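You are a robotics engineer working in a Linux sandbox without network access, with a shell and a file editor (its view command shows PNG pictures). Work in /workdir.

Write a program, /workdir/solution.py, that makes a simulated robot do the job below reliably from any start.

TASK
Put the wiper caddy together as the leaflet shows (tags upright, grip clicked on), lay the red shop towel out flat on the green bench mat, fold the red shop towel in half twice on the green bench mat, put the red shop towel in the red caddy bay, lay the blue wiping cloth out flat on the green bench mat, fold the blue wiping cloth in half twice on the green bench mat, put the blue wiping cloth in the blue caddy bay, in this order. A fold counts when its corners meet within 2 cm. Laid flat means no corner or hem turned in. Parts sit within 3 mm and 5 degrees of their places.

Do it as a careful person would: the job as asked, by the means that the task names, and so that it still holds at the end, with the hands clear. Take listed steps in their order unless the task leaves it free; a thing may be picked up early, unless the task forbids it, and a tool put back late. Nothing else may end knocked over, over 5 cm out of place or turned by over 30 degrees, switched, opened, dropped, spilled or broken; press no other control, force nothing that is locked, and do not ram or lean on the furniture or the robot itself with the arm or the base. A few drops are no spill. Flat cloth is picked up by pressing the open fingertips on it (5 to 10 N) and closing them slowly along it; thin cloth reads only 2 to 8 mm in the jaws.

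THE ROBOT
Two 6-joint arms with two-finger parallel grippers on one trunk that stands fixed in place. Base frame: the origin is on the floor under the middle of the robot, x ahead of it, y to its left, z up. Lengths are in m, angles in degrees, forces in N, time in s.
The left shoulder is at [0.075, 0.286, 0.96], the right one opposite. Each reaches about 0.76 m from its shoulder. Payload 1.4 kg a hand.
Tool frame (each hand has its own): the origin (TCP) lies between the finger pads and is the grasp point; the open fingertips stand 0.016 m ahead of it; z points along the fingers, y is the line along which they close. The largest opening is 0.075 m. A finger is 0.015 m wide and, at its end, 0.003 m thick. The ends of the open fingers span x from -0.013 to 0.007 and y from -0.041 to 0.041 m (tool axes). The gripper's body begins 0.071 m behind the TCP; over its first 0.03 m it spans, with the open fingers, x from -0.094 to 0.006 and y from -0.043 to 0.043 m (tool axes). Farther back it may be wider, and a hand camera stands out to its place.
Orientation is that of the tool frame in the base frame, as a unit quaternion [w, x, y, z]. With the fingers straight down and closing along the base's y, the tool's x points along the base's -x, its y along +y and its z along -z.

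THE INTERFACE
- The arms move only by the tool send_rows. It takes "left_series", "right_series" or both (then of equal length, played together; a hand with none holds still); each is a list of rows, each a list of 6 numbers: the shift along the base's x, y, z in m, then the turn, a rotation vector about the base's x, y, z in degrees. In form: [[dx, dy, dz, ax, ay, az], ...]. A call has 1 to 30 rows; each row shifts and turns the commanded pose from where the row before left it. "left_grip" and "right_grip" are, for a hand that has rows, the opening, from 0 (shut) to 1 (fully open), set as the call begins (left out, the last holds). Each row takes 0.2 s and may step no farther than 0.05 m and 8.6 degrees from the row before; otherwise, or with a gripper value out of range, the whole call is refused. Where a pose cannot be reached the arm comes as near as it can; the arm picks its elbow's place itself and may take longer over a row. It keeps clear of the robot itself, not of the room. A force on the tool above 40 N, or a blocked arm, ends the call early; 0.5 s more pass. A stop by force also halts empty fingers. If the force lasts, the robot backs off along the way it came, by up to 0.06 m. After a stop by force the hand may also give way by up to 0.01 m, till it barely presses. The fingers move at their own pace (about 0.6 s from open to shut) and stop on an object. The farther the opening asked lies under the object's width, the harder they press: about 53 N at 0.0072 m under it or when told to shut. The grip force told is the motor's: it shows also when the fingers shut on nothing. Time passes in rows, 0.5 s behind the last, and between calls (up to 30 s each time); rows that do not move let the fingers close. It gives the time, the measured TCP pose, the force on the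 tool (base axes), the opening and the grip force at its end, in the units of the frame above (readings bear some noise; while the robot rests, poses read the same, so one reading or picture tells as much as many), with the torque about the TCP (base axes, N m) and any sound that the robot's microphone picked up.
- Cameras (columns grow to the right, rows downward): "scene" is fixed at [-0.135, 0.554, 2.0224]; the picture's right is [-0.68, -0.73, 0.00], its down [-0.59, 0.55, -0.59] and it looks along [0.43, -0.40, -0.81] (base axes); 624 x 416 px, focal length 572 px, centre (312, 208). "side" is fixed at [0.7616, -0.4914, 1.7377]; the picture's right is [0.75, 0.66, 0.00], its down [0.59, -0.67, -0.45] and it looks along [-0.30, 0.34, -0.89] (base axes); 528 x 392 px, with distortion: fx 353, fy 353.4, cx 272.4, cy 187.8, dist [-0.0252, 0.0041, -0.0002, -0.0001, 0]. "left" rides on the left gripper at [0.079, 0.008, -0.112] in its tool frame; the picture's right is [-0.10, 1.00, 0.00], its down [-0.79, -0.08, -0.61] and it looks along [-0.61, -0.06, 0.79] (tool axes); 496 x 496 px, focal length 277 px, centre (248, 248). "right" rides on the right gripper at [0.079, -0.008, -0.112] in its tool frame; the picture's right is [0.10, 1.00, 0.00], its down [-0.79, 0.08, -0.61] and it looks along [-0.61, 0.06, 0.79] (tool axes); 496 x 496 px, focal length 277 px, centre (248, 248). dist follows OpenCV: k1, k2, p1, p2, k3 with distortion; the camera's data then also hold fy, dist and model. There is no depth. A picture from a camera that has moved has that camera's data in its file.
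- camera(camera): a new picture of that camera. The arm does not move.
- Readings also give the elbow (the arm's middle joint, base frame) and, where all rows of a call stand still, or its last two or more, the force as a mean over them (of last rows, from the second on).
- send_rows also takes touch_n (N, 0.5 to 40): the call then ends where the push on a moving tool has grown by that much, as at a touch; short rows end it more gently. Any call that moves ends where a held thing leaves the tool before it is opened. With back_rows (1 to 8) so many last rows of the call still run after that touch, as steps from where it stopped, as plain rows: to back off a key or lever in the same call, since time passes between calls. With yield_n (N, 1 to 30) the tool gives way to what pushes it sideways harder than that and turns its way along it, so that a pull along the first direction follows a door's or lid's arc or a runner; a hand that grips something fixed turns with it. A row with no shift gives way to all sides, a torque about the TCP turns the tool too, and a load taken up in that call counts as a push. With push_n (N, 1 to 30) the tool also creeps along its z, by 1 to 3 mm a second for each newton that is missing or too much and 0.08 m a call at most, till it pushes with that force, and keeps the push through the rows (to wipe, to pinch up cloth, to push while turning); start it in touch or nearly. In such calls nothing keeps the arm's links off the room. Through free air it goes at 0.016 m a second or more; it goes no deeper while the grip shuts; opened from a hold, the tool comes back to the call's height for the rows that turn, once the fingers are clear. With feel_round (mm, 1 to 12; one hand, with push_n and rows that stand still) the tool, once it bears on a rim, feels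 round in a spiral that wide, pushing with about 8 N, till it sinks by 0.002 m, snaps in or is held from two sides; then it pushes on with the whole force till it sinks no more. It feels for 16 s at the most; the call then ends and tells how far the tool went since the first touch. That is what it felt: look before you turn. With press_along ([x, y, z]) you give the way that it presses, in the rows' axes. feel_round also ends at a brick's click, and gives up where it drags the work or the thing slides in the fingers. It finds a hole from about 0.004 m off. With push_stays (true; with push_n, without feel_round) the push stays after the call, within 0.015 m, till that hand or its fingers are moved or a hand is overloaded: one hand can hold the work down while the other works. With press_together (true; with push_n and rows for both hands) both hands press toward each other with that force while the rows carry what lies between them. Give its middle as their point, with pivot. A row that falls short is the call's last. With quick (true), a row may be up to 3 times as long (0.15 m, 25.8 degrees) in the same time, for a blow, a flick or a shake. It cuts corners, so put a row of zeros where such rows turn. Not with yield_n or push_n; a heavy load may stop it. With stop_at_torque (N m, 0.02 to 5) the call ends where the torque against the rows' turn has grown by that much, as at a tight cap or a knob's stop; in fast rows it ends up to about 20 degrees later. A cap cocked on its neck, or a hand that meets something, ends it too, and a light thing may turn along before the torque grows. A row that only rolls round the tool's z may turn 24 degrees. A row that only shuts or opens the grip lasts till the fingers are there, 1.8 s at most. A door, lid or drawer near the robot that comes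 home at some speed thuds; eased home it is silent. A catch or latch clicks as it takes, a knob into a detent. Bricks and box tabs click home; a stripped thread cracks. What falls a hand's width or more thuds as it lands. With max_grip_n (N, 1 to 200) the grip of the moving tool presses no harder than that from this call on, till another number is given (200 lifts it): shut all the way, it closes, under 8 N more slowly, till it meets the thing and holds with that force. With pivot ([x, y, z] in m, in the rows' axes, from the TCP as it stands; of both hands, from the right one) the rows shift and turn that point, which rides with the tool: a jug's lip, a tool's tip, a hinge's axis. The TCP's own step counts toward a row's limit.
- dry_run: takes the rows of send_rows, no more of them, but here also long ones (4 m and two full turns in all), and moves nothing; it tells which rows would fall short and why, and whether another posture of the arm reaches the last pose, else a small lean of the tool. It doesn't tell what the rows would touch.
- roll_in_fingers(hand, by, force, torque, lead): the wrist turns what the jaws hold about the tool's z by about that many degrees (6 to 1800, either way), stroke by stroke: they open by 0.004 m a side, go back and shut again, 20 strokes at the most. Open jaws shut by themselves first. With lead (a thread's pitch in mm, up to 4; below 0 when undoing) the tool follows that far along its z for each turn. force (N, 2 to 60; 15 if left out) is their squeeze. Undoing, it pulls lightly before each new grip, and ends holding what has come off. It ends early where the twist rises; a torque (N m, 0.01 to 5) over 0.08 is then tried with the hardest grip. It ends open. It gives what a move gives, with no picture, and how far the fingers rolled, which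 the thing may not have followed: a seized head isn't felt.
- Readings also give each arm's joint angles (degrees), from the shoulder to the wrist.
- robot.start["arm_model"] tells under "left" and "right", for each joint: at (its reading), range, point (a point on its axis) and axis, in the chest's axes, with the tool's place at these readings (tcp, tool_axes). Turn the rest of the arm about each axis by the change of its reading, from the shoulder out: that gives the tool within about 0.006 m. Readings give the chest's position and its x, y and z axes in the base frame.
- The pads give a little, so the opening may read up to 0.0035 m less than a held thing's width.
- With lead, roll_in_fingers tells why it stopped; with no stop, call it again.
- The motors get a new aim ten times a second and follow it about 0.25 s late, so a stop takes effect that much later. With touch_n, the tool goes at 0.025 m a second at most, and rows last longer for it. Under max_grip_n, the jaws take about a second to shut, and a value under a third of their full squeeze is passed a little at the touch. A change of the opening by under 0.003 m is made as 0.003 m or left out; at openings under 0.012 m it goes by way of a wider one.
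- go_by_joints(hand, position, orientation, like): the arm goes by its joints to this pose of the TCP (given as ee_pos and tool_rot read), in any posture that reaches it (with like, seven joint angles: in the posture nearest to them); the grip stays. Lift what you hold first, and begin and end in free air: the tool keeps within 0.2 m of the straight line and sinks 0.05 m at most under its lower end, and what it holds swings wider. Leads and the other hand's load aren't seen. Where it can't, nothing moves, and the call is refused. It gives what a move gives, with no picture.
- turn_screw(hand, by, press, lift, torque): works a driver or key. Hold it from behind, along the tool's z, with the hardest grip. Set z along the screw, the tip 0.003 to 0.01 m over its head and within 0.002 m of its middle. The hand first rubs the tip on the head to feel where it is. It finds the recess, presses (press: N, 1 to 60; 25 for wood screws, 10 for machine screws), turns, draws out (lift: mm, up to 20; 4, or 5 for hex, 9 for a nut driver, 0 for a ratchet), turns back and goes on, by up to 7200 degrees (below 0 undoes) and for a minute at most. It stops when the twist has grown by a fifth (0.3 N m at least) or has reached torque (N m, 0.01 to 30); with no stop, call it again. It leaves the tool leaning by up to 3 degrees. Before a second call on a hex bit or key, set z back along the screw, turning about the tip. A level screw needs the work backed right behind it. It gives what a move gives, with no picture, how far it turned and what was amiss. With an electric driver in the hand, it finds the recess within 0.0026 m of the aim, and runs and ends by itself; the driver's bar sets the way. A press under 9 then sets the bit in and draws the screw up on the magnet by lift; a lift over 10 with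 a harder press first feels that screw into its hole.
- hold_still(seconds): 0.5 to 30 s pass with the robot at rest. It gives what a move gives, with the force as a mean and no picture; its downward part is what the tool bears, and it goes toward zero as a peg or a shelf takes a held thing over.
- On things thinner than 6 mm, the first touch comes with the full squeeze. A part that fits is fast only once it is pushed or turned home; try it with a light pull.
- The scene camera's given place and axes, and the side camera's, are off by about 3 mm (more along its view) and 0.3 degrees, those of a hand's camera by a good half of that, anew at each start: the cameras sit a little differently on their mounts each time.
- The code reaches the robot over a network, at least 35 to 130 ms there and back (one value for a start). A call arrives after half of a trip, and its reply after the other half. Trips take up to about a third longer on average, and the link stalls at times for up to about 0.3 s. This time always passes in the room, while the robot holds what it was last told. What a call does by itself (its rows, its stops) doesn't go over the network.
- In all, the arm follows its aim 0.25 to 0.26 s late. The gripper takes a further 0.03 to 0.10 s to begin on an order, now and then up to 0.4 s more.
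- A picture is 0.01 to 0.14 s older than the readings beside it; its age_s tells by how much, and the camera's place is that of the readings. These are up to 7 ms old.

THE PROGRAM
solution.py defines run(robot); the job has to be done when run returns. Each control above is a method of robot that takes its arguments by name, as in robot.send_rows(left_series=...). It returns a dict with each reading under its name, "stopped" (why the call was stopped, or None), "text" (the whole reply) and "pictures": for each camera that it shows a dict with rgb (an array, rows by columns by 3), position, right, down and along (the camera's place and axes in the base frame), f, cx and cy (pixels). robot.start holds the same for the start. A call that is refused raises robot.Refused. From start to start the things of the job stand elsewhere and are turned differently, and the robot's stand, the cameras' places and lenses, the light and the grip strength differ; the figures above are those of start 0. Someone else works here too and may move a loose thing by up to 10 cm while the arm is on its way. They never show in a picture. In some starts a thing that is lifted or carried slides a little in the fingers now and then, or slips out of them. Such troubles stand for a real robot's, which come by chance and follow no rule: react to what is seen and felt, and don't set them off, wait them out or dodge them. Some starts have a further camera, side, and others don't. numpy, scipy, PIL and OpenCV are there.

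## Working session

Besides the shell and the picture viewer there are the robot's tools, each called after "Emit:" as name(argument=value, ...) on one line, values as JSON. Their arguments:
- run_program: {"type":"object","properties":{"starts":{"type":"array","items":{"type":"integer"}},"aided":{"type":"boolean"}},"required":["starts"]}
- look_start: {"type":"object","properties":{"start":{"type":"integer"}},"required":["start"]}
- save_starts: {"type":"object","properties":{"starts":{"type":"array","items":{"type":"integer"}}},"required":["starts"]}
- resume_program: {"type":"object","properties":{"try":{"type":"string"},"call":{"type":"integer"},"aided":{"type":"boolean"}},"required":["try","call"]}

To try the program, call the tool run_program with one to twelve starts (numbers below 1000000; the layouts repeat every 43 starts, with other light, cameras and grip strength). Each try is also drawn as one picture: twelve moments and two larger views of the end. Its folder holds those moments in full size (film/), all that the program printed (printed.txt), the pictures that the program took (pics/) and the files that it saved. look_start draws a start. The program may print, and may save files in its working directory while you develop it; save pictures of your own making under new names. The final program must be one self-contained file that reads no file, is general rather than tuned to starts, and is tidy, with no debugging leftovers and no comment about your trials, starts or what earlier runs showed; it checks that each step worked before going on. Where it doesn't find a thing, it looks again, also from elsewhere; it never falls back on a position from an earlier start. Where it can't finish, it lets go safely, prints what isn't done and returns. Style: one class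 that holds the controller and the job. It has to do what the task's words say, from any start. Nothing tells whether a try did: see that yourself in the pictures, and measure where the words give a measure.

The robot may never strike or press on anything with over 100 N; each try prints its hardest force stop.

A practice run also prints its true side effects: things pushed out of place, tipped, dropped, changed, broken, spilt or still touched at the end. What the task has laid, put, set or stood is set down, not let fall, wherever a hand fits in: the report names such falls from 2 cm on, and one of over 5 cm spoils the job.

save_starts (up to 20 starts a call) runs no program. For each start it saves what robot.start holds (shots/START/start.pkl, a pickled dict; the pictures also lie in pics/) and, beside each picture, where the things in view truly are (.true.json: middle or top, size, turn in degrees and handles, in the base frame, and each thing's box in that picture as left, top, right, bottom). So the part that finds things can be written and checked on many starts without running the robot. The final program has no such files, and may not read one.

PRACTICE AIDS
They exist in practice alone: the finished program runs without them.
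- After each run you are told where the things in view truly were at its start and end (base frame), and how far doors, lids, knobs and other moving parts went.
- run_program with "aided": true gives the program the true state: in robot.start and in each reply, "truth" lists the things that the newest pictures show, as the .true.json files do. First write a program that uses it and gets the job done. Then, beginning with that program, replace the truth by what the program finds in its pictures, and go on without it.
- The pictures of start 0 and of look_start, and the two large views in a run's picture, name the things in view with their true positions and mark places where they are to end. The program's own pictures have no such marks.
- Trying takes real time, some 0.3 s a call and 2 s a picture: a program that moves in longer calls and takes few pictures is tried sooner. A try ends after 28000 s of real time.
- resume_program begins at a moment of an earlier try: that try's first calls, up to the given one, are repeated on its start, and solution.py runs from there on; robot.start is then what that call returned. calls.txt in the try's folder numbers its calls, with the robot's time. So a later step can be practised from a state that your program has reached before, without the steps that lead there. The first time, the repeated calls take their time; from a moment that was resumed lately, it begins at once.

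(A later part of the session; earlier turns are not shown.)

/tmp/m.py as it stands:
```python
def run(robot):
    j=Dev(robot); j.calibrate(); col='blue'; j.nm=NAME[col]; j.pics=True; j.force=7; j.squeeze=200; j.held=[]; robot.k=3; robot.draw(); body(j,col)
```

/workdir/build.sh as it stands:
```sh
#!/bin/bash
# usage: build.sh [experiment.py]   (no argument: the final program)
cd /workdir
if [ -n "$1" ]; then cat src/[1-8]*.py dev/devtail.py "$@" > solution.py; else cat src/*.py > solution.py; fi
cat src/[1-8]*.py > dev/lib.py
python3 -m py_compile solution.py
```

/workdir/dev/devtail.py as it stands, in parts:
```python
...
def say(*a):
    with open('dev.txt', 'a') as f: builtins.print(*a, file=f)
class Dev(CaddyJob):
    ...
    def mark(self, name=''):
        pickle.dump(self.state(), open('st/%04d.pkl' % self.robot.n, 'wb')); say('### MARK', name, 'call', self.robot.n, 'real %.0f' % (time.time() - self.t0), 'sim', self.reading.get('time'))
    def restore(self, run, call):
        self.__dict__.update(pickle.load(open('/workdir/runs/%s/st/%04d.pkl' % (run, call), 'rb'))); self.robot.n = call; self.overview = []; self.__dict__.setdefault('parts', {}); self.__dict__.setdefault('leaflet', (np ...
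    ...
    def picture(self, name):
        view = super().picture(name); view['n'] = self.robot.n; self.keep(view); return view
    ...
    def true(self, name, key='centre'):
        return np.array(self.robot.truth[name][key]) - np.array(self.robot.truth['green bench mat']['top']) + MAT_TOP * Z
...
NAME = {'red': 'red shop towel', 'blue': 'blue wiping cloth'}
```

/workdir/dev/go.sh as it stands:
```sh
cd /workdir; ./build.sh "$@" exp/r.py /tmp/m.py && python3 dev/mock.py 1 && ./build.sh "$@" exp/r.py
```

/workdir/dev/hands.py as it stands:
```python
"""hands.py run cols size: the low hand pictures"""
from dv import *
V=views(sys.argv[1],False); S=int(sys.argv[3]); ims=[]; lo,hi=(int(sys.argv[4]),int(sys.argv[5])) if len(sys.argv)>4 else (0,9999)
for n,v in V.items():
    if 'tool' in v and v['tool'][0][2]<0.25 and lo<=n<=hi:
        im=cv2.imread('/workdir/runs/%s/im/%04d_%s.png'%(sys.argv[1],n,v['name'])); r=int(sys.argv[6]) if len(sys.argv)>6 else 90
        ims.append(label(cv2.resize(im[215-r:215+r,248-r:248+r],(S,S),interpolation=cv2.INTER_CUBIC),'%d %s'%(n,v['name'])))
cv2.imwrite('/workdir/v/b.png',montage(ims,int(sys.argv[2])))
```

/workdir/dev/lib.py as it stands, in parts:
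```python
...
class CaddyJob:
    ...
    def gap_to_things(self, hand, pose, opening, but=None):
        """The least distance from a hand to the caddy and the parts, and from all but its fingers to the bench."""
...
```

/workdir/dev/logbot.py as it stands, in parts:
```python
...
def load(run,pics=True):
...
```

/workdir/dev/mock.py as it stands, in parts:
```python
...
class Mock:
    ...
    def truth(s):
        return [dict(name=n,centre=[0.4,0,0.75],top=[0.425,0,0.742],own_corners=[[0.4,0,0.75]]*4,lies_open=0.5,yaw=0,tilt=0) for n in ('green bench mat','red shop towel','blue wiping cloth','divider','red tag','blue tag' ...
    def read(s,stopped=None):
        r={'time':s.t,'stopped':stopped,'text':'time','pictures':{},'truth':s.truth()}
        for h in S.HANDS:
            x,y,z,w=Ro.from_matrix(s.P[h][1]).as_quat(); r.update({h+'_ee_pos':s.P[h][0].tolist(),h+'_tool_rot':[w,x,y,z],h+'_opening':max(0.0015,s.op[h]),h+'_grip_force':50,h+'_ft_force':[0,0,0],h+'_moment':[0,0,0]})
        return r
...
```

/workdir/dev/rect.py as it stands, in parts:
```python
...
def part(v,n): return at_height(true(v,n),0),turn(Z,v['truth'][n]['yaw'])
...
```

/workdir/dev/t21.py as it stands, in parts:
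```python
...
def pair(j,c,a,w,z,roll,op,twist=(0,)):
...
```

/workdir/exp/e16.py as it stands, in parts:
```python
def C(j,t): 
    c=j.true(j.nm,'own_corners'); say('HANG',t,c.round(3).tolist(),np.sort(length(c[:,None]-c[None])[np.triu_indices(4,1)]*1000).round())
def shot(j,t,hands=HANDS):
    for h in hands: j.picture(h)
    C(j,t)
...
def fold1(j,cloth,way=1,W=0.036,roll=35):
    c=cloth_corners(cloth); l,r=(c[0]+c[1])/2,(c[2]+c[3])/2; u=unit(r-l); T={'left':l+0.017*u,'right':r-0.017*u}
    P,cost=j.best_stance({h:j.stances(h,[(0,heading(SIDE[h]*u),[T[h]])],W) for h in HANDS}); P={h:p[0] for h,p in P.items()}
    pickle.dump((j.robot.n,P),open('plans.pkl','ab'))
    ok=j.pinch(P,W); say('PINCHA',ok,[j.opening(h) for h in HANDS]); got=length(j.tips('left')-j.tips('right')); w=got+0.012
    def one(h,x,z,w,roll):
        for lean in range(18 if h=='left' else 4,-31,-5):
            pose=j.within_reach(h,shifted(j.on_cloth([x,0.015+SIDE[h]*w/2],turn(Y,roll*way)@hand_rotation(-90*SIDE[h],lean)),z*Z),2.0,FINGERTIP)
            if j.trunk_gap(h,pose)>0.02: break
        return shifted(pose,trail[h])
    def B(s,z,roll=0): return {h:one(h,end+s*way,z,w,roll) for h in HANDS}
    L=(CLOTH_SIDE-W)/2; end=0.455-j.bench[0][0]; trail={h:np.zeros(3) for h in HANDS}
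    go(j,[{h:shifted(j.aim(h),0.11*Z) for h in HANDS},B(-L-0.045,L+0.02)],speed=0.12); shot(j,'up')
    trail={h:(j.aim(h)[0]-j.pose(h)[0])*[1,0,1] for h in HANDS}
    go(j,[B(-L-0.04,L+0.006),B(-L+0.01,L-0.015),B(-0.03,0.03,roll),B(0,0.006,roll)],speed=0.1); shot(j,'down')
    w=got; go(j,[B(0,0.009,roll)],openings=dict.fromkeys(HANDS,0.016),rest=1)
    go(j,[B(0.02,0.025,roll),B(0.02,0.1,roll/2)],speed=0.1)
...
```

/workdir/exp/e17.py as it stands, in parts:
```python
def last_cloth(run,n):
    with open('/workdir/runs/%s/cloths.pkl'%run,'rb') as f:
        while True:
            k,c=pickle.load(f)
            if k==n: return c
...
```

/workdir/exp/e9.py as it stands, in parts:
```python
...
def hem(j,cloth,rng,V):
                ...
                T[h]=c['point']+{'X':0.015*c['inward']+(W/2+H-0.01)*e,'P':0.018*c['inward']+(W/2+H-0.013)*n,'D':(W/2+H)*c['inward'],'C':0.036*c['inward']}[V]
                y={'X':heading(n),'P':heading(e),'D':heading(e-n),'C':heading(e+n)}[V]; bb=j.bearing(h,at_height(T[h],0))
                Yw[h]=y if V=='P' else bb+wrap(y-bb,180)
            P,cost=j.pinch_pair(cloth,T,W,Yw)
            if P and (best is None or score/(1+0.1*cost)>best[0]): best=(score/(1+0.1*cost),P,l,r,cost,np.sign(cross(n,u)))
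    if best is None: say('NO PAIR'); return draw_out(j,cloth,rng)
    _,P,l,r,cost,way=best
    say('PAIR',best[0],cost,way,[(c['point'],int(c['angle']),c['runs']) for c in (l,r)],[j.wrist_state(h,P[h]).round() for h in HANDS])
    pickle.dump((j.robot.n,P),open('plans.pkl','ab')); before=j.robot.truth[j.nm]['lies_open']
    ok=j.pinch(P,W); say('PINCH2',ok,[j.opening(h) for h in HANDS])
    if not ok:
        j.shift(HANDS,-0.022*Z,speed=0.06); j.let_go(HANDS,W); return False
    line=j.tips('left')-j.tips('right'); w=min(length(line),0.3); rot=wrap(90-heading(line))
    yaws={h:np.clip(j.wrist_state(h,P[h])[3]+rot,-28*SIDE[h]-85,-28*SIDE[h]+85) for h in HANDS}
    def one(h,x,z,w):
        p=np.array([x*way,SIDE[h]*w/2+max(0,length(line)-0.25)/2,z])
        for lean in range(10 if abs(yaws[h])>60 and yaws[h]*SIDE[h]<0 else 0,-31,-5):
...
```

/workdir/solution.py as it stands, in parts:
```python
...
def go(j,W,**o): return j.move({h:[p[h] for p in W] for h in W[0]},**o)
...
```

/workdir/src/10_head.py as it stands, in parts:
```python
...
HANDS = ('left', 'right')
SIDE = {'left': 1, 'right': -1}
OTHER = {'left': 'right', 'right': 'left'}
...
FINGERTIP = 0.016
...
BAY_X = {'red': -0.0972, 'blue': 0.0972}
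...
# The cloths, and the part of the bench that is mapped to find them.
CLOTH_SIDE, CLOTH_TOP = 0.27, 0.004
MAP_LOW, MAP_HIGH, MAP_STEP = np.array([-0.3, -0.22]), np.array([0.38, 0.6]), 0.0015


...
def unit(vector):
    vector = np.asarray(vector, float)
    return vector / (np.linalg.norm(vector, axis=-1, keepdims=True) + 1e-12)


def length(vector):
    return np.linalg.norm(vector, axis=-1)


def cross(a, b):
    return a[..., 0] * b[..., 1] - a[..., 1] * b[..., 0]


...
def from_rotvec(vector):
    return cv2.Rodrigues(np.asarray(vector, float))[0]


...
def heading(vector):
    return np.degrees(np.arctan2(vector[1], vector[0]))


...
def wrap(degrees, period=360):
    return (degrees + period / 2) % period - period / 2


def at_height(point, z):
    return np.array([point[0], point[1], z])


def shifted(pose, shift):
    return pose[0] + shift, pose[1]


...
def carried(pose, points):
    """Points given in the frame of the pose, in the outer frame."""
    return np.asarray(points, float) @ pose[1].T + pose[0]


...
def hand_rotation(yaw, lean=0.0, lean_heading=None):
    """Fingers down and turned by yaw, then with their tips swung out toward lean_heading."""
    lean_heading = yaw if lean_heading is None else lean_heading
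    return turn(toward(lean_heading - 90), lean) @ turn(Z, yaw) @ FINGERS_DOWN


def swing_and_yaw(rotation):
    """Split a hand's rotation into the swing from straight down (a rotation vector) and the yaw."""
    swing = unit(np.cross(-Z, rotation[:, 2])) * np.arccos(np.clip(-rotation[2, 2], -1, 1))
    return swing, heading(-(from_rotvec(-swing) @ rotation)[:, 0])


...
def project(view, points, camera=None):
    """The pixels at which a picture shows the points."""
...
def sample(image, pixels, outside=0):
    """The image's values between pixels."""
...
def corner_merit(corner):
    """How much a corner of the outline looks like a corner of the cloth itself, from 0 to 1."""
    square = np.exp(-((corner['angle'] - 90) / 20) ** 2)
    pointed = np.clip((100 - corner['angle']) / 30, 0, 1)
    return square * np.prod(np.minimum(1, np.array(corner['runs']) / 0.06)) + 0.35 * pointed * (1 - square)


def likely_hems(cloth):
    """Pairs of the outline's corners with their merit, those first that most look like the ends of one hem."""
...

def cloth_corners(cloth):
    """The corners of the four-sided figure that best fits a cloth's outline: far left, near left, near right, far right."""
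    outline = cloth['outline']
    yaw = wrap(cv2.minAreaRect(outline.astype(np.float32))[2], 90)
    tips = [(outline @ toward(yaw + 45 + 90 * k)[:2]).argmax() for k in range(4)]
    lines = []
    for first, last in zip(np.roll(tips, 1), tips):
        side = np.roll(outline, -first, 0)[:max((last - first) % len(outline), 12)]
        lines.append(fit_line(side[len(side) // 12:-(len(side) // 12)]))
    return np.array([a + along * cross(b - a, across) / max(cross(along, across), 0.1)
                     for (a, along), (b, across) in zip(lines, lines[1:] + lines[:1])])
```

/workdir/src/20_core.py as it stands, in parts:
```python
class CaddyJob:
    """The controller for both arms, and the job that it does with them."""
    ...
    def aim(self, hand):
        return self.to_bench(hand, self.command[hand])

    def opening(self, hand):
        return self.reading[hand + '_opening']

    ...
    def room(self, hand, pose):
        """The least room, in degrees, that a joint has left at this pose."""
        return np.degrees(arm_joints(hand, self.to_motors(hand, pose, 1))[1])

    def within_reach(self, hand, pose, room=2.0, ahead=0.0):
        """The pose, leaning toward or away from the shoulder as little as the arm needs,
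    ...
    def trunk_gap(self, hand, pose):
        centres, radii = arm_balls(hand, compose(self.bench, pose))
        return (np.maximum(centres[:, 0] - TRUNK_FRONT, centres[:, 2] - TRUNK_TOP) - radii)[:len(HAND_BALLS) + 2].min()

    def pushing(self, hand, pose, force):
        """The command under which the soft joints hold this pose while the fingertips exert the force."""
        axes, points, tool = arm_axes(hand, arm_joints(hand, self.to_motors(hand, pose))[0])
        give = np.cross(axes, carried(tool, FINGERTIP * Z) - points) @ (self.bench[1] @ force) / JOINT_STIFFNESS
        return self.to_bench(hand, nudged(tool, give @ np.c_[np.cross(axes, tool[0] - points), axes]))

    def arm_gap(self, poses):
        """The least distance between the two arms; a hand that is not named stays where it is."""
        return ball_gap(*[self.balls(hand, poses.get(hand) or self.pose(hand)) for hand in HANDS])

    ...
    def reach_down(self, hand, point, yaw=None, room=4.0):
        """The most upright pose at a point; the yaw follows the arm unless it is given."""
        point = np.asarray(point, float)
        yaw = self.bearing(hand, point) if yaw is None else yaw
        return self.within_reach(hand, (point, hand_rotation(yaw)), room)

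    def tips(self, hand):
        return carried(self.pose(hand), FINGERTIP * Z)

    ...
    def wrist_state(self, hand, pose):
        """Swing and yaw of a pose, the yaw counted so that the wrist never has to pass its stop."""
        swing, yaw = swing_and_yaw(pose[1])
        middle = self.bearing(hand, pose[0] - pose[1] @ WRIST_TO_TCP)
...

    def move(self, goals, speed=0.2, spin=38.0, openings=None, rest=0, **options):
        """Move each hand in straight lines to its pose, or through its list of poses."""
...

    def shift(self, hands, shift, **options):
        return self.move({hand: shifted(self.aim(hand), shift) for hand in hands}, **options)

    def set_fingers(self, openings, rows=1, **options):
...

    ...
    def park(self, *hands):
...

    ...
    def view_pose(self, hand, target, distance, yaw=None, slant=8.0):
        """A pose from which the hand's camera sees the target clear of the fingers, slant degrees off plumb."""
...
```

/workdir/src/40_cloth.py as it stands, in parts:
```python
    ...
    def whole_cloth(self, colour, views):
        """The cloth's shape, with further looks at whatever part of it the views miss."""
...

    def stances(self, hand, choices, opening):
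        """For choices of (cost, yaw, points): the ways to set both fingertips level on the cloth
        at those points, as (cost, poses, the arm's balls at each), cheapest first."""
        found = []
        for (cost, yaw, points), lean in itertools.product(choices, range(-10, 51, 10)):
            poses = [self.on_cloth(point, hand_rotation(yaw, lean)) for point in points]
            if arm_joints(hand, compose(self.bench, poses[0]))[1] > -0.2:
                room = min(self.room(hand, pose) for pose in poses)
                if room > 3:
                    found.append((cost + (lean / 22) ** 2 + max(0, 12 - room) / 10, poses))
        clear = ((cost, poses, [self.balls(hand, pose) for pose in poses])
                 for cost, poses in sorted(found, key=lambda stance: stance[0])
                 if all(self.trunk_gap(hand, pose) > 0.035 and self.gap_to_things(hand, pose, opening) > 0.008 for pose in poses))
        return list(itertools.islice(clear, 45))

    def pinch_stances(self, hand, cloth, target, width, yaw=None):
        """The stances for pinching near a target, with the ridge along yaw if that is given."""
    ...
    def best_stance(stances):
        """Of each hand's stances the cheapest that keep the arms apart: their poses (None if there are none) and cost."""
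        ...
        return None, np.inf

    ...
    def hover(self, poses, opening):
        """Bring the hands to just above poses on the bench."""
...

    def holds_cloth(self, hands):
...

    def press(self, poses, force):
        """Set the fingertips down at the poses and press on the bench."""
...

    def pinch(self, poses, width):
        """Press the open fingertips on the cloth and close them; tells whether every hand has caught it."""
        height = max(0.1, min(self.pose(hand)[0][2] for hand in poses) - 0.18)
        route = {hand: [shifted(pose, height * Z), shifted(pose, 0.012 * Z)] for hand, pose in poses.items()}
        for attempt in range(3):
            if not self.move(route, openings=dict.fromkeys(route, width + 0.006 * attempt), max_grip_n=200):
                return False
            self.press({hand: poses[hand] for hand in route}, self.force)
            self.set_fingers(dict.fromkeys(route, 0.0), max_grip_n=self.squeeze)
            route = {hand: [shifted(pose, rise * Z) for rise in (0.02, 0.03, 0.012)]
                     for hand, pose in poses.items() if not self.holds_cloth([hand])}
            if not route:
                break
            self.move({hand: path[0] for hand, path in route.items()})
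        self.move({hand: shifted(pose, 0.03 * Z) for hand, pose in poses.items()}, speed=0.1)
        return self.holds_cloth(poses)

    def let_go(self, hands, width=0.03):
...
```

```bash
cd /workdir && cp -r src /tmp/src_bak1 && python3 - <<'E'
import re
p='src/40_cloth.py'; s=open(p).read()
s=s.replace("self.press({hand: poses[hand] for hand in route}, self.force)","self.press({hand: poses[hand] for hand in route}, PINCH_FORCE)")
s=s.replace("self.set_fingers(dict.fromkeys(route, 0.0), max_grip_n=self.squeeze)","self.set_fingers(dict.fromkeys(route, 0.0))")
s=s.replace("""    def stances(self, hand, choices, opening):""",'''    def over_cloth(self, hand, point, height, yaw, lean, tilt=np.zeros(3)):
        """A pose with the fingertips at a height over flat cloth, leaning less where the trunk is in the way."""
        for lean in np.arange(lean, -31, -5):
            pose = shifted(self.on_cloth(point, tipped(tilt) @ hand_rotation(yaw, lean)), height * Z)
            pose = self.within_reach(hand, pose, 2.0, FINGERTIP)
            if self.trunk_gap(hand, pose) > 0.027:
                break
        return pose

    def stances(self, hand, choices, opening):''')
open(p,'w').write(s)
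p='src/10_head.py'; s=open(p).read()
s=s.replace("CLOTH_SIDE, CLOTH_TOP = 0.27, 0.004\n","CLOTH_SIDE, CLOTH_TOP = 0.27, 0.004\nPINCH_WIDTH, PINCH_FORCE = 0.036, 7.0\n")
s=s.replace('''def swing_and_yaw(''','''def tipped(tilt):
    """The rotation that tips the upright toward a level vector by as many degrees as that is long."""
    return from_rotvec(np.radians(np.cross(Z, tilt)))


def swing_and_yaw(''')
s=s.replace("\n\n\n\ndef cloth_corners","\n\n\ndef cloth_corners")
s=s.rstrip()+'''


def rectangle_faults(cloth, depth, width):
    """How a cloth's outline differs from a rectangle that lies square to the robot: by how much each side
    is too long (left, near, right, far), how much of each corner is missing, and its deepest dent or bulge."""
    corners, outline = cloth_corners(cloth), cloth['outline']
    sides = np.roll(corners, -1, 0) - corners
    off = cross(outline[:, None] - corners, unit(sides)).max(1)
    return length(sides) - [depth, width] * 2, length(outline[:, None] - corners).min(0), abs(off).max()
'''
open(p,'w').write(s)
p='src/20_core.py'; s=open(p).read()
s=s.replace('''    def shift(self, hands, shift''','''    def follow(self, steps, **options):
        """Move through steps, each of which gives a pose for every hand that takes part."""
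        return self.move({hand: [step[hand] for step in steps] for hand in steps[0]}, **options)

    def shift(self, hands, shift''')
s=s.replace('''    def opening(self, hand):''','''    def trail(self, hand):
        """How far the tool lags behind its command."""
        return self.aim(hand)[0] - self.pose(hand)[0]

    def opening(self, hand):''')
open(p,'w').write(s)
E
cat > src/50_fold.py <<'E'

    # ------------------------------------------------------------ spreading a cloth

    def draw_out(self, cloth):
        """Lift a heap by a jutting corner and trail it across the mat; gives the places where it was let go."""
        hand = 'left' if cloth['middle'][1] > 0.0 else 'right'
        choices = []
        for corner in cloth['corners']:
            for cost, poses, _ in self.pinch_stances(hand, cloth, corner['point'] + 0.02 * corner['inward'], 0.05)[:1]:
                merit = length(corner['point'] - cloth['middle']) + 0.06 * corner_merit(corner) - 0.012 * cost
                choices.append((merit + self.random.normal(0, 0.005), poses[0]))
        if not choices:
            raise RuntimeError(f"the {cloth['colour']} cloth is out of reach")
        pose = max(choices, key=lambda choice: choice[0])[1]
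        self.park(OTHER[hand])
        self.plan({hand: pose})
        if self.pinch({hand: pose}, 0.05):
            side = SIDE[hand]
            route = [at_height(0.6 * cloth['middle'] + 0.4 * pose[0][:2], 0.4), (0, -0.13 * side, 0.41),
                     (0, 0.12 * side, 0.06), (0, 0.16 * side, 0.026)]
            self.move({hand: [self.reach_down(hand, point) for point in route]})
        self.let_go([hand], 0.05)
        return [self.tips(hand)[:2]]

    def plan_lay(self, cloth, handled):
        """Both hands' poses for pinching the ends of a hem, one not handled just now if possible,
        and the way along x (1 or -1) that this hem faces; None if there is no such pair."""
        hems = [(merit * 0.45 ** sum(any(length(end['point'] - place) < 0.07 for place in handled) for end in ends), *ends)
                for merit, *ends in likely_hems(cloth)]
        best, plan = 0, None
        for merit, a, b in sorted(hems, key=lambda hem: -hem[0])[:5]:
            along = unit(b['point'] - a['point'])
            inward = np.array([-along[1], along[0]])
            ends = [end['point'] + 0.018 * end['inward'] + (PINCH_WIDTH / 2 + self.H - 0.013) * inward for end in (a, b)]
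            for left, right in (ends, ends[::-1]):
                if merit > best and abs(wrap(heading(left - right) - 90)) < 100:
                    poses, cost = self.best_stance({
                        'left': self.pinch_stances('left', cloth, left, PINCH_WIDTH, heading(right - left)),
                        'right': self.pinch_stances('right', cloth, right, PINCH_WIDTH, heading(left - right))})
                    if merit / (1 + 0.1 * cost) > best:
                        best = merit / (1 + 0.1 * cost)
                        plan = {hand: path[0] for hand, path in poses.items()}, np.sign(cross(inward, right - left))
        return plan

    def lay_out(self, grips, way):
        """Lift the cloth by the ends of a hem, pull that taut, trail the cloth onto the mat
        and wipe the hem flat; gives the places where it was let go."""
        self.plan(grips)
        if not self.pinch(grips, PINCH_WIDTH):
            self.put_down(HANDS)
            return [pose[0][:2] for pose in grips.values()]
        line = self.tips('left') - self.tips('right')
        swing = wrap(90 - heading(line))
        yaws = {hand: np.clip(self.wrist_state(hand, grips[hand])[3] + swing + 28 * SIDE[hand], -85, 85) - 28 * SIDE[hand]
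                for hand in HANDS}
        leans = {'left': 16 * (yaws['left'] < -60), 'right': 6 * (yaws['right'] > 60)}
        middle = np.array([np.clip(0.4 - self.bench[0][0], -0.018, 0.018), 0.01 + max(0, length(line) - 0.25) / 2, 0])
        ahead, hanging, width = way * X, CLOTH_SIDE - PINCH_WIDTH - self.H, min(length(line), 0.3)
        trail = dict.fromkeys(HANDS, 0)

        def step(along, height, tilt=0, opening=0.0, force=None):
            poses = {}
            for hand in HANDS:
                point = middle + along * ahead + SIDE[hand] * width / 2 * Y
                across = (tipped(tilt * ahead) @ hand_rotation(yaws[hand]))[:, 1]
                finger = across * np.sign(across @ ahead) * opening / 2
                pose = self.over_cloth(hand, point - finger, height - finger[2], yaws[hand], leans[hand], tilt * ahead)
                poses[hand] = shifted(pose if force is None else self.pushing(hand, pose, force), trail[hand])
            return poses

        self.follow([{hand: shifted(self.aim(hand), 0.08 * Z) for hand in HANDS}, step(-0.08, hanging + 0.07)])
        trail = {hand: self.trail(hand) * [1, 0, 1] for hand in HANDS}
        for _ in range(5):
            width += 0.025
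            self.follow([step(-0.08, hanging + 0.07)], speed=0.1)
            reached = length(self.tips('left') - self.tips('right'))
            if width - reached > 0.015 or width > 0.3:
                break
        width = reached + 0.012
        say('PINCH width', round(reached, 3), [self.opening(hand) for hand in HANDS], way, yaws)
        landing = hanging - CLOTH_SIDE / 2 - 0.45 * self.H - 0.0165
        self.follow([step(-0.17, hanging + 0.06), step(-0.17, hanging + 0.015), step(-0.125, hanging - 0.02),
                     step(landing - 0.025, self.H + 0.025, -15), step(landing, self.H + 0.008, -15)], speed=0.18)
        trail = {hand: self.trail(hand) * [1, 0, 1] for hand in HANDS}
        down, wiping = landing - self.sweep, 4 * (0.7 * ahead - Z)
        self.follow([step(down, 0.002, -15), step(down, 0, 0, 0, -4 * Z), step(down, 0, self.tilt + 8, 0.005, -4 * Z)], speed=0.04, spin=25)
        self.follow([step(down + 0.04, 0, self.tilt, 0.064, wiping), step(CLOTH_SIDE / 2 - self.H, 0, self.tilt - 1, 0.064, wiping)],
                    speed=0.04, openings=dict.fromkeys(HANDS, 0.06))
        self.follow([{hand: shifted(self.pose(hand), rise * Z) for hand in HANDS} for rise in (0.015, 0.08)], speed=0.12)
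        return [np.array([0.11 * way, 0.12 * side]) for side in (1, -1)]

    # ------------------------------------------------------------ folding and stowing

    def fold_once(self, cloth):
        """Lift the flat cloth by the middle of its left and right hems, and trail it onto the mat away from the robot."""
        corners = cloth_corners(cloth)
        ends = {'left': corners[:2].mean(0), 'right': corners[2:].mean(0)}
        inward = {hand: unit(ends[OTHER[hand]] - ends[hand]) for hand in HANDS}
        grips = self.best_stance({hand: self.stances(hand, [(0, heading(inward[hand]), [ends[hand] + 0.017 * inward[hand]])], PINCH_WIDTH)
                                  for hand in HANDS})[0]
        if grips is None:
            return False
        self.plan({hand: path[0] for hand, path in grips.items()})
        if not self.pinch({hand: path[0] for hand, path in grips.items()}, PINCH_WIDTH):
            return self.put_down(HANDS)
        width = length(self.tips('left') - self.tips('right'))
        hanging, spine = (CLOTH_SIDE - PINCH_WIDTH) / 2, np.clip(0.455 - self.bench[0][0], -0.02, 0.12)
        trail = dict.fromkeys(HANDS, 0)

        def step(along, height, tilt=0, stretch=0.012):
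            return {hand: shifted(self.over_cloth(hand, (spine + along, 0.015 + SIDE[hand] * (width + stretch) / 2), height,
                                                  -90 * SIDE[hand], 11 + 7 * SIDE[hand], tilt * X), trail[hand]) for hand in HANDS}

        self.follow([{hand: shifted(self.aim(hand), 0.11 * Z) for hand in HANDS}, step(-hanging - 0.045, hanging + 0.02)], speed=0.12)
        self.shot('up1')
        trail = {hand: self.trail(hand) * [1, 0, 1] for hand in HANDS}
        self.follow([step(-hanging - 0.04, hanging + 0.006), step(0.01 - hanging, hanging - 0.015),
                     step(-0.03, 0.03, 35), step(0, 0.006, 35)], speed=0.1)
        held = self.holds_cloth(HANDS)
        self.follow([step(0, 0.009, 35, 0)], openings=dict.fromkeys(HANDS, 0.016), rest=1)
        self.follow([step(0.02, 0.025, 35, 0), step(0.02, 0.1, 18, 0)], speed=0.1)
        return held

    def hem_near(self, colour, point, inward):
        """Where the left hand's camera sees a cloth begin, on the line that runs inward through a point."""
        view, reach = self.picture('left'), np.arange(-0.04, 0.04, 0.0005)
        lines = at_height(point, CLOTH_TOP) + reach[:, None] * inward + np.linspace(-0.018, 0.018, 5)[:, None, None] * np.cross(Z, inward)
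        on_cloth = sample(view[colour].astype(np.float32), project(view, lines)) > 0.5
        return point + np.median(reach[on_cloth.argmax(1)]) * inward

    def fold_again(self, cloth):
        """Lift the strip by the middle of its hems and of its spine, and trail it onto the mat toward the left.
        A pinch catches only the layers that it touches, so the upper hem is first pushed back off the lower one."""
        corners = np.c_[cloth_corners(cloth), np.zeros(4)]
        left = unit(corners[0] + corners[1] - corners[2] - corners[3])
        ahead, yaw = np.cross(left, Z), heading(left) - 90
        hem, spine = corners[1:3].mean(0) - 0.003 * left, corners[::3].mean(0) - 0.003 * left - 0.026 * ahead

        def near(inside, height=0.0):
            return self.over_cloth('left', hem + inside * ahead, height, yaw, 20)

        stances = self.stances('right', [(0, yaw, [spine])], PINCH_WIDTH)
        if not stances:
            return False
        far = stances[0][1][0]
        self.park('right')
        self.hover({'left': near(0.016)}, PINCH_WIDTH - 0.002)
        trail = self.trail('left')
        self.press({'left': near(0.016)}, 2)
        self.move({'left': shifted(self.pushing('left', near(0.03), 2 * (0.6 * ahead - Z)), trail)}, speed=0.04)
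        self.move({'left': [shifted(self.pose('left'), 0.012 * Z), near(0.007, 0.012)]}, speed=0.08)
        hem = self.hem_near(cloth['colour'], hem, ahead)
        self.press({'left': near(0.008)}, PINCH_FORCE)
        self.set_fingers({'left': 0.0})
        say('PINCHH', self.opening('left')); self.shot('hem', ['left'])
        turns = sorted(itertools.product(range(0, 56, 5), range(0, 46, 5), range(-30, 31, 15)),
                       key=lambda choice: np.hypot(choice[0], choice[1] - 20) + 0.7 * abs(choice[2]))
        aside = (shifted(self.on_cloth(hem + 0.008 * ahead, tipped(tilt * left) @ hand_rotation(yaw + skew, lean)), 0.005 * Z)
                 for tilt, lean, skew in turns)
        aside = next((pose for pose in aside if self.room('left', pose) > 2 and self.arm_gap({'left': pose, 'right': far}) > 0.014
                      and self.trunk_gap('left', pose) > 0.025 and self.gap_to_things('left', pose, 0) > 0.008), None)
        if aside is None or not self.holds_cloth(['left']):
            say('PINCH no room', aside is None)
            return self.put_down(['left'])
        self.move({'left': [near(0.008, 0.004), aside],
                   'right': [shifted(far, 0.03 * ahead - 0.15 * left + 0.15 * Z), shifted(far, 0.015 * ahead - 0.05 * left + 0.03 * Z)]},
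                  openings={'right': PINCH_WIDTH + 0.002})
        self.move({'right': shifted(far, 0.016 * Z)}, speed=0.1)
        self.press({'right': far}, PINCH_FORCE + 1)
        self.set_fingers({'right': 0.0})
        say('PINCHS', self.opening('right'), self.wrist_state('left', aside).round(), self.wrist_state('right', far).round()); self.shot('spine', ['right'])
        if not self.holds_cloth(HANDS):
            return self.put_down(HANDS)
        width, middle = length(self.tips('right') - self.tips('left')), (self.tips('right') + self.tips('left')) / 2
        hanging, end = (CLOTH_SIDE - PINCH_WIDTH) / 2, np.clip(0.08 - 0.3 * self.bench[0][1], 0.05, 0.125)

        def step(y, height, apart, stretch=0.012):
            return {'left': self.over_cloth('left', (middle[0] - (width + stretch) / 2, y), height, 0, 20, apart * Y),
                    'right': self.over_cloth('right', (middle[0] + (width + stretch) / 2, y), height, 0, 2, (apart - 45) * Y)}

        self.follow([step(middle[1], 0.03, 30), step(middle[1], 0.11, 22), step(end - hanging - 0.06, hanging + 0.02, 22)], speed=0.1)
        self.shot('up2')
        self.follow([step(end - hanging - 0.055, hanging + 0.006, 22), step(end - hanging + 0.01, hanging - 0.02, 22),
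                     step(end - 0.03, 0.03, 45), step(end, 0.008, 45)], speed=0.1)
        held = self.holds_cloth(HANDS)
        self.follow([step(end, 0.011, 45, 0)], openings=dict.fromkeys(HANDS, 0.02), rest=1)
        self.follow([step(end + 0.025, 0.025, 45, 0), step(end + 0.025, 0.1, 35, 0)], speed=0.1)
        return held

    def stow(self, cloth):
        """Turn the folded cloth's spine up between the fingers, and trail the cloth into its bay over the caddy's wall."""
        corners = np.c_[cloth_corners(cloth), np.zeros(4)]
        right, width = unit(corners[2] + corners[3] - corners[0] - corners[1]), 0.05
        outer = self.over_cloth('right', corners[:2].mean(0) - 0.008 * right, -0.002, heading(right) + 90, 10, -4 * right)
        grip = shifted(outer, -width / 2 * outer[1][:, 1])
        self.park('left')
        self.hover({'right': grip}, width)
        self.press({'right': grip}, 5)
        self.shift(['right'], self.fol * right, speed=self.fol / 0.8, openings={'right': 0.0}, max_grip_n=45)
        self.set_fingers({'right': 0.0}, max_grip_n=200)
        say('PINCHE', self.opening('right'), (self.tips('right') - corners[:2].mean(0)) @ right); self.shot('edge', ['right'])
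        self.move({'right': shifted(self.pose('right'), 0.03 * Z)}, speed=0.08)
        if not self.holds_cloth(['right']):
            return self.put_down(['right'])

        def step(y, height, tilt=0):
            point = carried(self.caddy, [BAY_X[cloth['colour']] - 0.004, y, 0])
            return {'right': self.over_cloth('right', point, height, heading(self.caddy[1][:, 0]), 16, tilt * self.caddy[1][:, 1])}

        self.follow([{'right': shifted(self.aim('right'), 0.2 * Z + 0.04 * right)}, step(0.06, 0.24), step(-0.14, 0.22), step(-0.14, 0.14)], speed=0.15)
        self.shot('over', ['right', 'scene'])
        self.follow([step(-0.09, 0.128, 10), step(-0.04, 0.1, 25)], speed=0.08)
        self.shot('rim', ['right', 'scene'])
        self.follow([step(-0.015, 0.05, 25), step(0.005, 0.02, 20), step(0.03, 0.01, 8)], speed=0.08)
        self.shot('down', ['right', 'scene'])
        held = self.holds_cloth(['right'])
        self.follow([step(0.036, 0.012, 4)], openings={'right': 0.03}, rest=1)
        self.follow([step(0.05, 0.02), step(0.05, 0.16)], speed=0.1)
        return held
E
cat >> src/40_cloth.py <<'E'

    def put_down(self, hands):
        """Give up a grip: lower whatever cloth the hands hold, and let go of it."""
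        self.move({hand: shifted(self.pose(hand), (0.012 - self.tips(hand)[2]) * Z) for hand in hands}, speed=0.08)
        self.let_go(hands)
        return False
E
cat >> dev/devtail.py <<'E'
def _plan(self, P): pickle.dump((self.seen_n, P), open('plans.pkl', 'ab'))
def _shot(self, t, cams=('left',)):
    if not self.pics: return
    for h in cams: self.picture(h)
    self.corners(t)
def _corners(self, t):
    c = self.true(self.nm, 'own_corners'); say('HANG', t, (c*1000).round().astype(int).tolist(), np.sort(length(c[:, None] - c[None])[np.triu_indices(4, 1)] * 1000).round())
def _whole(self, colour, views):
    n0 = self.robot.n; cloth = CaddyJob.whole_cloth(self, colour, views); self.nm = NAME[colour]; self.seen_n = self.robot.n
    if cloth:
        cloth['ns'] = [v['n'] for v in views]; pickle.dump((self.robot.n, cloth), open('cloths.pkl', 'ab'))
        try: f = [np.round(x * 1000).astype(int).tolist() for x in rectangle_faults(cloth, 0, 0)]
        except Exception as e: f = repr(e)
        say('TOP', self.robot.n, colour, '%.4f' % cloth['area'], self.robot.truth.get(self.nm, {}).get('lies_open'), f, 't=%.0f' % self.reading['time'])
        if self.nm in self.robot.truth: self.corners('top')
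        self.mark('seen')
    return cloth
Dev.plan, Dev.shot, Dev.corners, Dev.whole_cloth = _plan, _shot, _corners, _whole
Dev.pics = False; Dev.seen_n = 0; Dev.random = np.random.default_rng(0); Dev.H = 0.014; Dev.sweep = 0.014; Dev.tilt = 7; Dev.fol = 0.028
E
cat > exp/common.py <<'E'
def last_cloth(run,n):
    with open('/workdir/runs/%s/cloths.pkl'%run,'rb') as f:
        while True:
            k,c=pickle.load(f)
            if k==n: return c
def bay_look(j,col):
    j.move({'right':j.view_pose('right',carried(j.caddy,[BAY_X[col],0,0]),0.3)},openings={'right':0}); j.picture('right'); j.corners('bay')
E
cat > exp/r.py <<'E'
def run(robot):
    j=Dev(robot); j.restore('034_start7',182); col='blue'; j.nm=NAME[col]; j.pics=True
    body(j,col)
def body(j,col):
    j.stow(last_cloth('034_start7',182)); bay_look(j,col)
E
bash dev/go.sh exp/common.py
```

```text
ok sim 55 real 5
```

Emit:
resume_program(try="034_start7", call=182, aided=true)

```text
start 7: the program ran to its end; ended at 294 s after 20 calls; force stops 0; side effects: none; picture: runs/035_start7/film.png
truly, at the start (base frame, m): divider middle [0.351, -0.49, 0.788], turned 21.0 degrees; red tag middle [0.528, -0.46, 0.781], turned 5.0 degrees; blue tag middle [0.703, -0.456, 0.781], turned 9.0 degrees; carry grip middle [0.621, -0.136, 0.753], turned 57.0 degrees; red shop towel middle [0.363, 0.343, 0.758], its own corners [[0.408, 0.37, 0.741], [0.451, 0.326, 0.757], [0.299, 0.359, 0.741], [0.326, 0.429, 0.741]], 27% lying open; green bench mat top [0.425, 0.0, 0.742], turned -90.0 degrees; red caddy bay top [0.368, -0.305, 0.744], turned -90.0 degrees; blue wiping cloth middle [0.582, 0.264, 0.755], its own corners [[0.496, 0.277, 0.741], [0.548, 0.169, 0.744], [0.567, 0.173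, 0.761], [0.603, 0.39, 0.741]], 26% lying open; blue caddy bay top [0.562, -0.305, 0.744], turned -90.0 degrees; divider stand middle [0.351, -0.49, 0.753], turned 21.0 degrees; wiper caddy middle [0.465, -0.301, 0.765], turned -90.0 degrees; first tag stand middle [0.528, -0.46, 0.753], turned 5.0 degrees
truly, at the end (base frame, m): divider middle [0.351, -0.49, 0.788], turned 21.0 degrees; red tag middle [0.528, -0.46, 0.781], turned 5.0 degrees; blue tag middle [0.703, -0.456, 0.781], turned 9.0 degrees; carry grip middle [0.621, -0.136, 0.753], turned 57.0 degrees; red shop towel middle [0.363, 0.343, 0.758], its own corners [[0.408, 0.37, 0.741], [0.451, 0.326, 0.757], [0.299, 0.359, 0.741], [0.326, 0.429, 0.741]], 27% lying open; green bench mat top [0.425, 0.0, 0.742], turned -90.0 degrees; red caddy bay top [0.368, -0.305, 0.744], turned -90.0 degrees; blue wiping cloth middle [0.563, -0.331, 0.751], its own corners [[0.513, -0.401, 0.783], [0.513, -0.395, 0.764], [0.514, -0.384, 0.754], [0.52, -0.392, 0.751]], 26% lying open; blue caddy bay top [0.562, -0.305, 0.744], turned -90.0 degrees; wiper caddy middle [0.465, -0.301, 0.765], turned -90.0 degrees; first tag stand middle [0.528, -0.46, 0.753], turned 5.0 degrees; second tag stand middle [0.703, -0.456, 0.753], turned 9.0 degrees; divider stand middle [0.351, -0.49, 0.753], turned 21.0 degrees; leaflet middle [0.813, 0.021, 0.873], turned -78.0 degrees
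```

```bash
cd /workdir; R=$(ls runs | tail -1); cut -c1-200 runs/$R/dev.txt; cd dev; python3 hands.py $R 4 300 0 9999 200
```

```text
183 park 8r 2s t=270 | l [-169.2, 438.4, 251.6] e[0.4, 1.8, 1.9] F[-1.0, -1.2, -1.2] op 0.0/38  
184 hover 12r 3s t=272 | r [-23.8, 88.7, 34.3] e[2.0, 1.1, 1.0] F[0.8, 1.3, -1.2] op 50.0/0 {'max_grip_n': 200} 
185 press 7r 3s t=274 | r [-26.5, 87.2, 21.9] e[10.9, 10.2, 23.9] F[-0.7, -1.2, 4.9] op 50.0/0  
186 stow 4r 6s t=276 | r [-26.7, 70.5, 22.1] e[10.9, 20.9, 24.4] F[-2.4, -0.4, 6.8] op 8.3/31 {'max_grip_n': 45} 
187 stow 1r 2s t=277 | r [-26.6, 70.6, 22.3] e[11.0, 21.0, 24.6] F[0.0, 1.4, 6.0] op 7.3/36 {'max_grip_n': 200} 
PINCHE 0.0073 0.03383152850830886
HANG edge [[-93, -32, 3], [-94, -34, 5], [-88, -26, 7], [-64, -15, 5]] [ 3.  9. 10. 26. 34. 36.]
189 stow 4r 4s t=278 | r [-27.6, 69.1, 47.2] e[-0.9, -1.4, -5.2] F[-0.5, -0.2, -1.5] op 3.5/15  
190 follow 28r 17s t=285 | r [129.9, -444.4, 163.6] e[0.9, 0.6, 2.2] F[-4.5, 1.8, -0.1] op 3.5/16  
HANG over [[93, -430, 1], [92, -458, 27], [105, -443, 42], [103, -440, 24]] [18. 21. 25. 27. 38. 45.]
193 follow 8r 9s t=287 | r [130.7, -337.8, 122.2] e[1.8, 1.5, 2.6] F[2.5, 0.3, -0.1] op 3.5/16  
HANG rim [[89, -434, 1], [90, -444, 31], [105, -426, 37], [96, -426, 21]] [18. 21. 23. 24. 32. 40.]
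196 follow 9r 10s t=290 | r [129.9, -276.8, 36.3] e[1.0, -4.0, 5.1] F[2.2, -0.7, 0.6] op 3.5/16  
HANG down [[88, -401, 43], [88, -395, 25], [92, -385, 15], [95, -392, 11]] [ 9. 15. 16. 19. 32. 34.]
199 follow 2r 3s t=291 | r [127.8, -265.0, 30.7] e[-1.0, 2.1, -2.6] F[0.2, -0.2, -0.4] op 30.5/0  
200 follow 8r 3s t=293 | r [128.8, -254.8, 180.4] e[0.1, 0.0, -0.9] F[-0.8, -0.1, -0.6] op 30.5/0  
201 bay_look 2r 1s t=294 | r [115.6, -295.8, 179.4] e[0.3, 0.9, 0.9] F[-3.3, -0.1, -1.0] op 0.0/37  
HANG bay [[88, -401, 43], [88, -395, 24], [89, -384, 14], [95, -392, 11]] [10. 15. 15. 20. 34. 34.]
```

View /workdir/v/b.png

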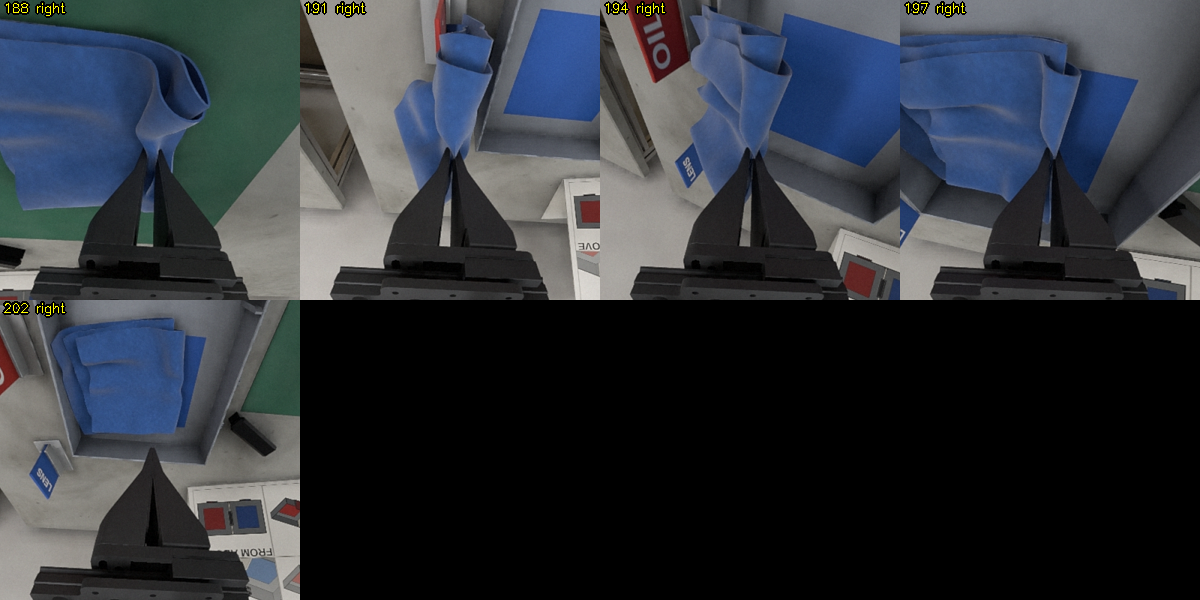

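```bash
cd /workdir && cat > exp/e20.py <<'E'
def flip(j,cloth,inside=0.037,gap=0.007,steps=((0.031,-7),(0.031,25),(0.0,15)),force=4,lean=10):
    corners = np.c_[cloth_corners(cloth), np.zeros(4)]
    right = unit(corners[2] + corners[3] - corners[0] - corners[1]); e=corners[:2].mean(0); h='right'
    def P(w,t):
        p=j.over_cloth(h,e+inside*right,0.0035,heading(right)+90,lean,t*right); return shifted(p,w/2*p[1][:,1])
    def st(t):
        R=j.pose(h)[1]; o=j.opening(h)/2*R[:,1]; p=j.tips(h)-e
        say('PINCHE',t,'op %.1f/%.0f outer %.1f z %.1f inner %.1f z %.1f'%(1000*j.opening(h),j.reading[h+'_grip_force'],1000*(p+o)@right,1000*(p+o)[2],1000*(p-o)@right,1000*(p-o)[2])); j.shot(t,['right','left'])
    W=inside+gap; t0=-np.degrees(0.0045/W)
    j.move({'left':j.view_pose('left',e+0.01*Z,0.26,-40,58)})
    j.hover({h:P(W,t0)},W); trail=j.trail(h); j.press({h:P(W,t0)},force); st('pressed')
    for w,t in steps:
        for k in range(2):
            if j.move({h:shifted(j.pushing(h,P(w,t),-force*Z),trail)},speed=0.03,openings={h:w},rest=int(w==0)): break
        st('step')
    j.move({h:[shifted(P(0,0),0.03*Z),shifted(P(0,0),0.15*Z+0.04*right)]},speed=0.1); st('hang')
E
cat > exp/r.py <<'E'
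def run(robot):
    j=Dev(robot); j.restore('034_start7',182); col='blue'; j.nm=NAME[col]; j.pics=True
    body(j,col)
def body(j,col):
    flip(j,last_cloth('034_start7',182))
E
cat > dev/see2.sh <<'E'
cd /workdir; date; R=$(ls runs | tail -1); cut -c1-200 runs/$R/dev.txt | grep -E "${1:-TOP|PINCH|>>|HANG}"; tail -5 runs/$R/printed.txt; cd dev; python3 hands.py $R ${3:-6} ${4:-200} 0 9999 ${2:-130}
E
bash dev/go.sh exp/common.py exp/e20.py
```

```text
ok sim 46 real 5
```

Emit:
resume_program(try="034_start7", call=182, aided=true)

```text
start 7: the program ran to its end; ended at 282 s after 17 calls; force stops 0; side effects: wp blue is still touched; picture: runs/036_start7/film.png
truly, at the start (base frame, m): divider middle [0.351, -0.49, 0.788], turned 21.0 degrees; red tag middle [0.528, -0.46, 0.781], turned 5.0 degrees; blue tag middle [0.703, -0.456, 0.781], turned 9.0 degrees; carry grip middle [0.621, -0.136, 0.753], turned 57.0 degrees; red shop towel middle [0.363, 0.343, 0.758], its own corners [[0.408, 0.37, 0.741], [0.451, 0.326, 0.757], [0.299, 0.359, 0.741], [0.326, 0.429, 0.741]], 27% lying open; green bench mat top [0.425, 0.0, 0.742], turned -90.0 degrees; red caddy bay top [0.368, -0.305, 0.744], turned -90.0 degrees; blue wiping cloth middle [0.582, 0.264, 0.755], its own corners [[0.496, 0.277, 0.741], [0.548, 0.169, 0.744], [0.567, 0.173, 0.761], [0.603, 0.39, 0.741]], 26% lying open; blue caddy bay top [0.562, -0.305, 0.744], turned -90.0 degrees; divider stand middle [0.351, -0.49, 0.753], turned 21.0 degrees; wiper caddy middle [0.465, -0.301, 0.765], turned -90.0 degrees; first tag stand middle [0.528, -0.46, 0.753], turned 5.0 degrees
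truly, at the end (base frame, m): divider middle [0.351, -0.49, 0.788], turned 21.0 degrees; red tag middle [0.528, -0.46, 0.781], turned 5.0 degrees; blue tag middle [0.703, -0.456, 0.781], turned 9.0 degrees; carry grip middle [0.621, -0.136, 0.753], turned 57.0 degrees; red shop towel middle [0.363, 0.343, 0.758], its own corners [[0.408, 0.37, 0.741], [0.451, 0.326, 0.757], [0.299, 0.359, 0.741], [0.326, 0.429, 0.741]], 27% lying open; green bench mat top [0.425, 0.0, 0.742], turned -90.0 degrees; red caddy bay top [0.368, -0.305, 0.744], turned -90.0 degrees; blue wiping cloth middle [0.403, 0.029, 0.831], its own corners [[0.342, 0.04, 0.755], [0.35, 0.019, 0.755], [0.379, 0.001, 0.782], [0.369, 0.044, 0.773]], 10% lying open; blue caddy bay top [0.562, -0.305, 0.744], turned -90.0 degrees; wiper caddy middle [0.465, -0.301, 0.765], turned -90.0 degrees; leaflet middle [0.813, 0.021, 0.873], turned -78.0 degrees
```

```bash
bash /workdir/dev/see2.sh "" 110 4 280
```

```text
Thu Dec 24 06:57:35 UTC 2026
PINCHE pressed op 44.0/0 outer -5.1 z 5.3 inner 38.8 z 7.8
HANG pressed [[-93, -33, 3], [-94, -34, 5], [-89, -30, 7], [-64, -15, 5]] [ 2.  6.  7. 29. 34. 36.]
PINCHE step op 31.2/0 outer 5.2 z 4.7 inner 36.2 z 7.7
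HANG step [[-93, -33, 3], [-94, -34, 5], [-89, -28, 7], [-64, -15, 5]] [ 2.  8.  8. 28. 34. 36.]
PINCHE step op 31.0/0 outer 8.9 z 21.5 inner 37.1 z 8.6
HANG step [[-93, -33, 3], [-94, -34, 5], [-89, -28, 7], [-64, -15, 5]] [ 2.  8.  8. 28. 34. 36.]
PINCHE step op 3.0/14 outer 31.3 z 12.6 inner 34.2 z 11.8
HANG step [[-93, -34, 3], [-94, -36, 5], [-91, -32, 7], [-63, -16, 4]] [ 3.  5.  5. 32. 35. 37.]
PINCHE hang op 2.7/14 outer 74.3 z 153.9 inner 77.0 z 153.9
HANG hang [[-83, 40, 15], [-76, 20, 15], [-49, -1, 43], [-56, 45, 33]] [21. 33. 37. 44. 48. 60.]
```

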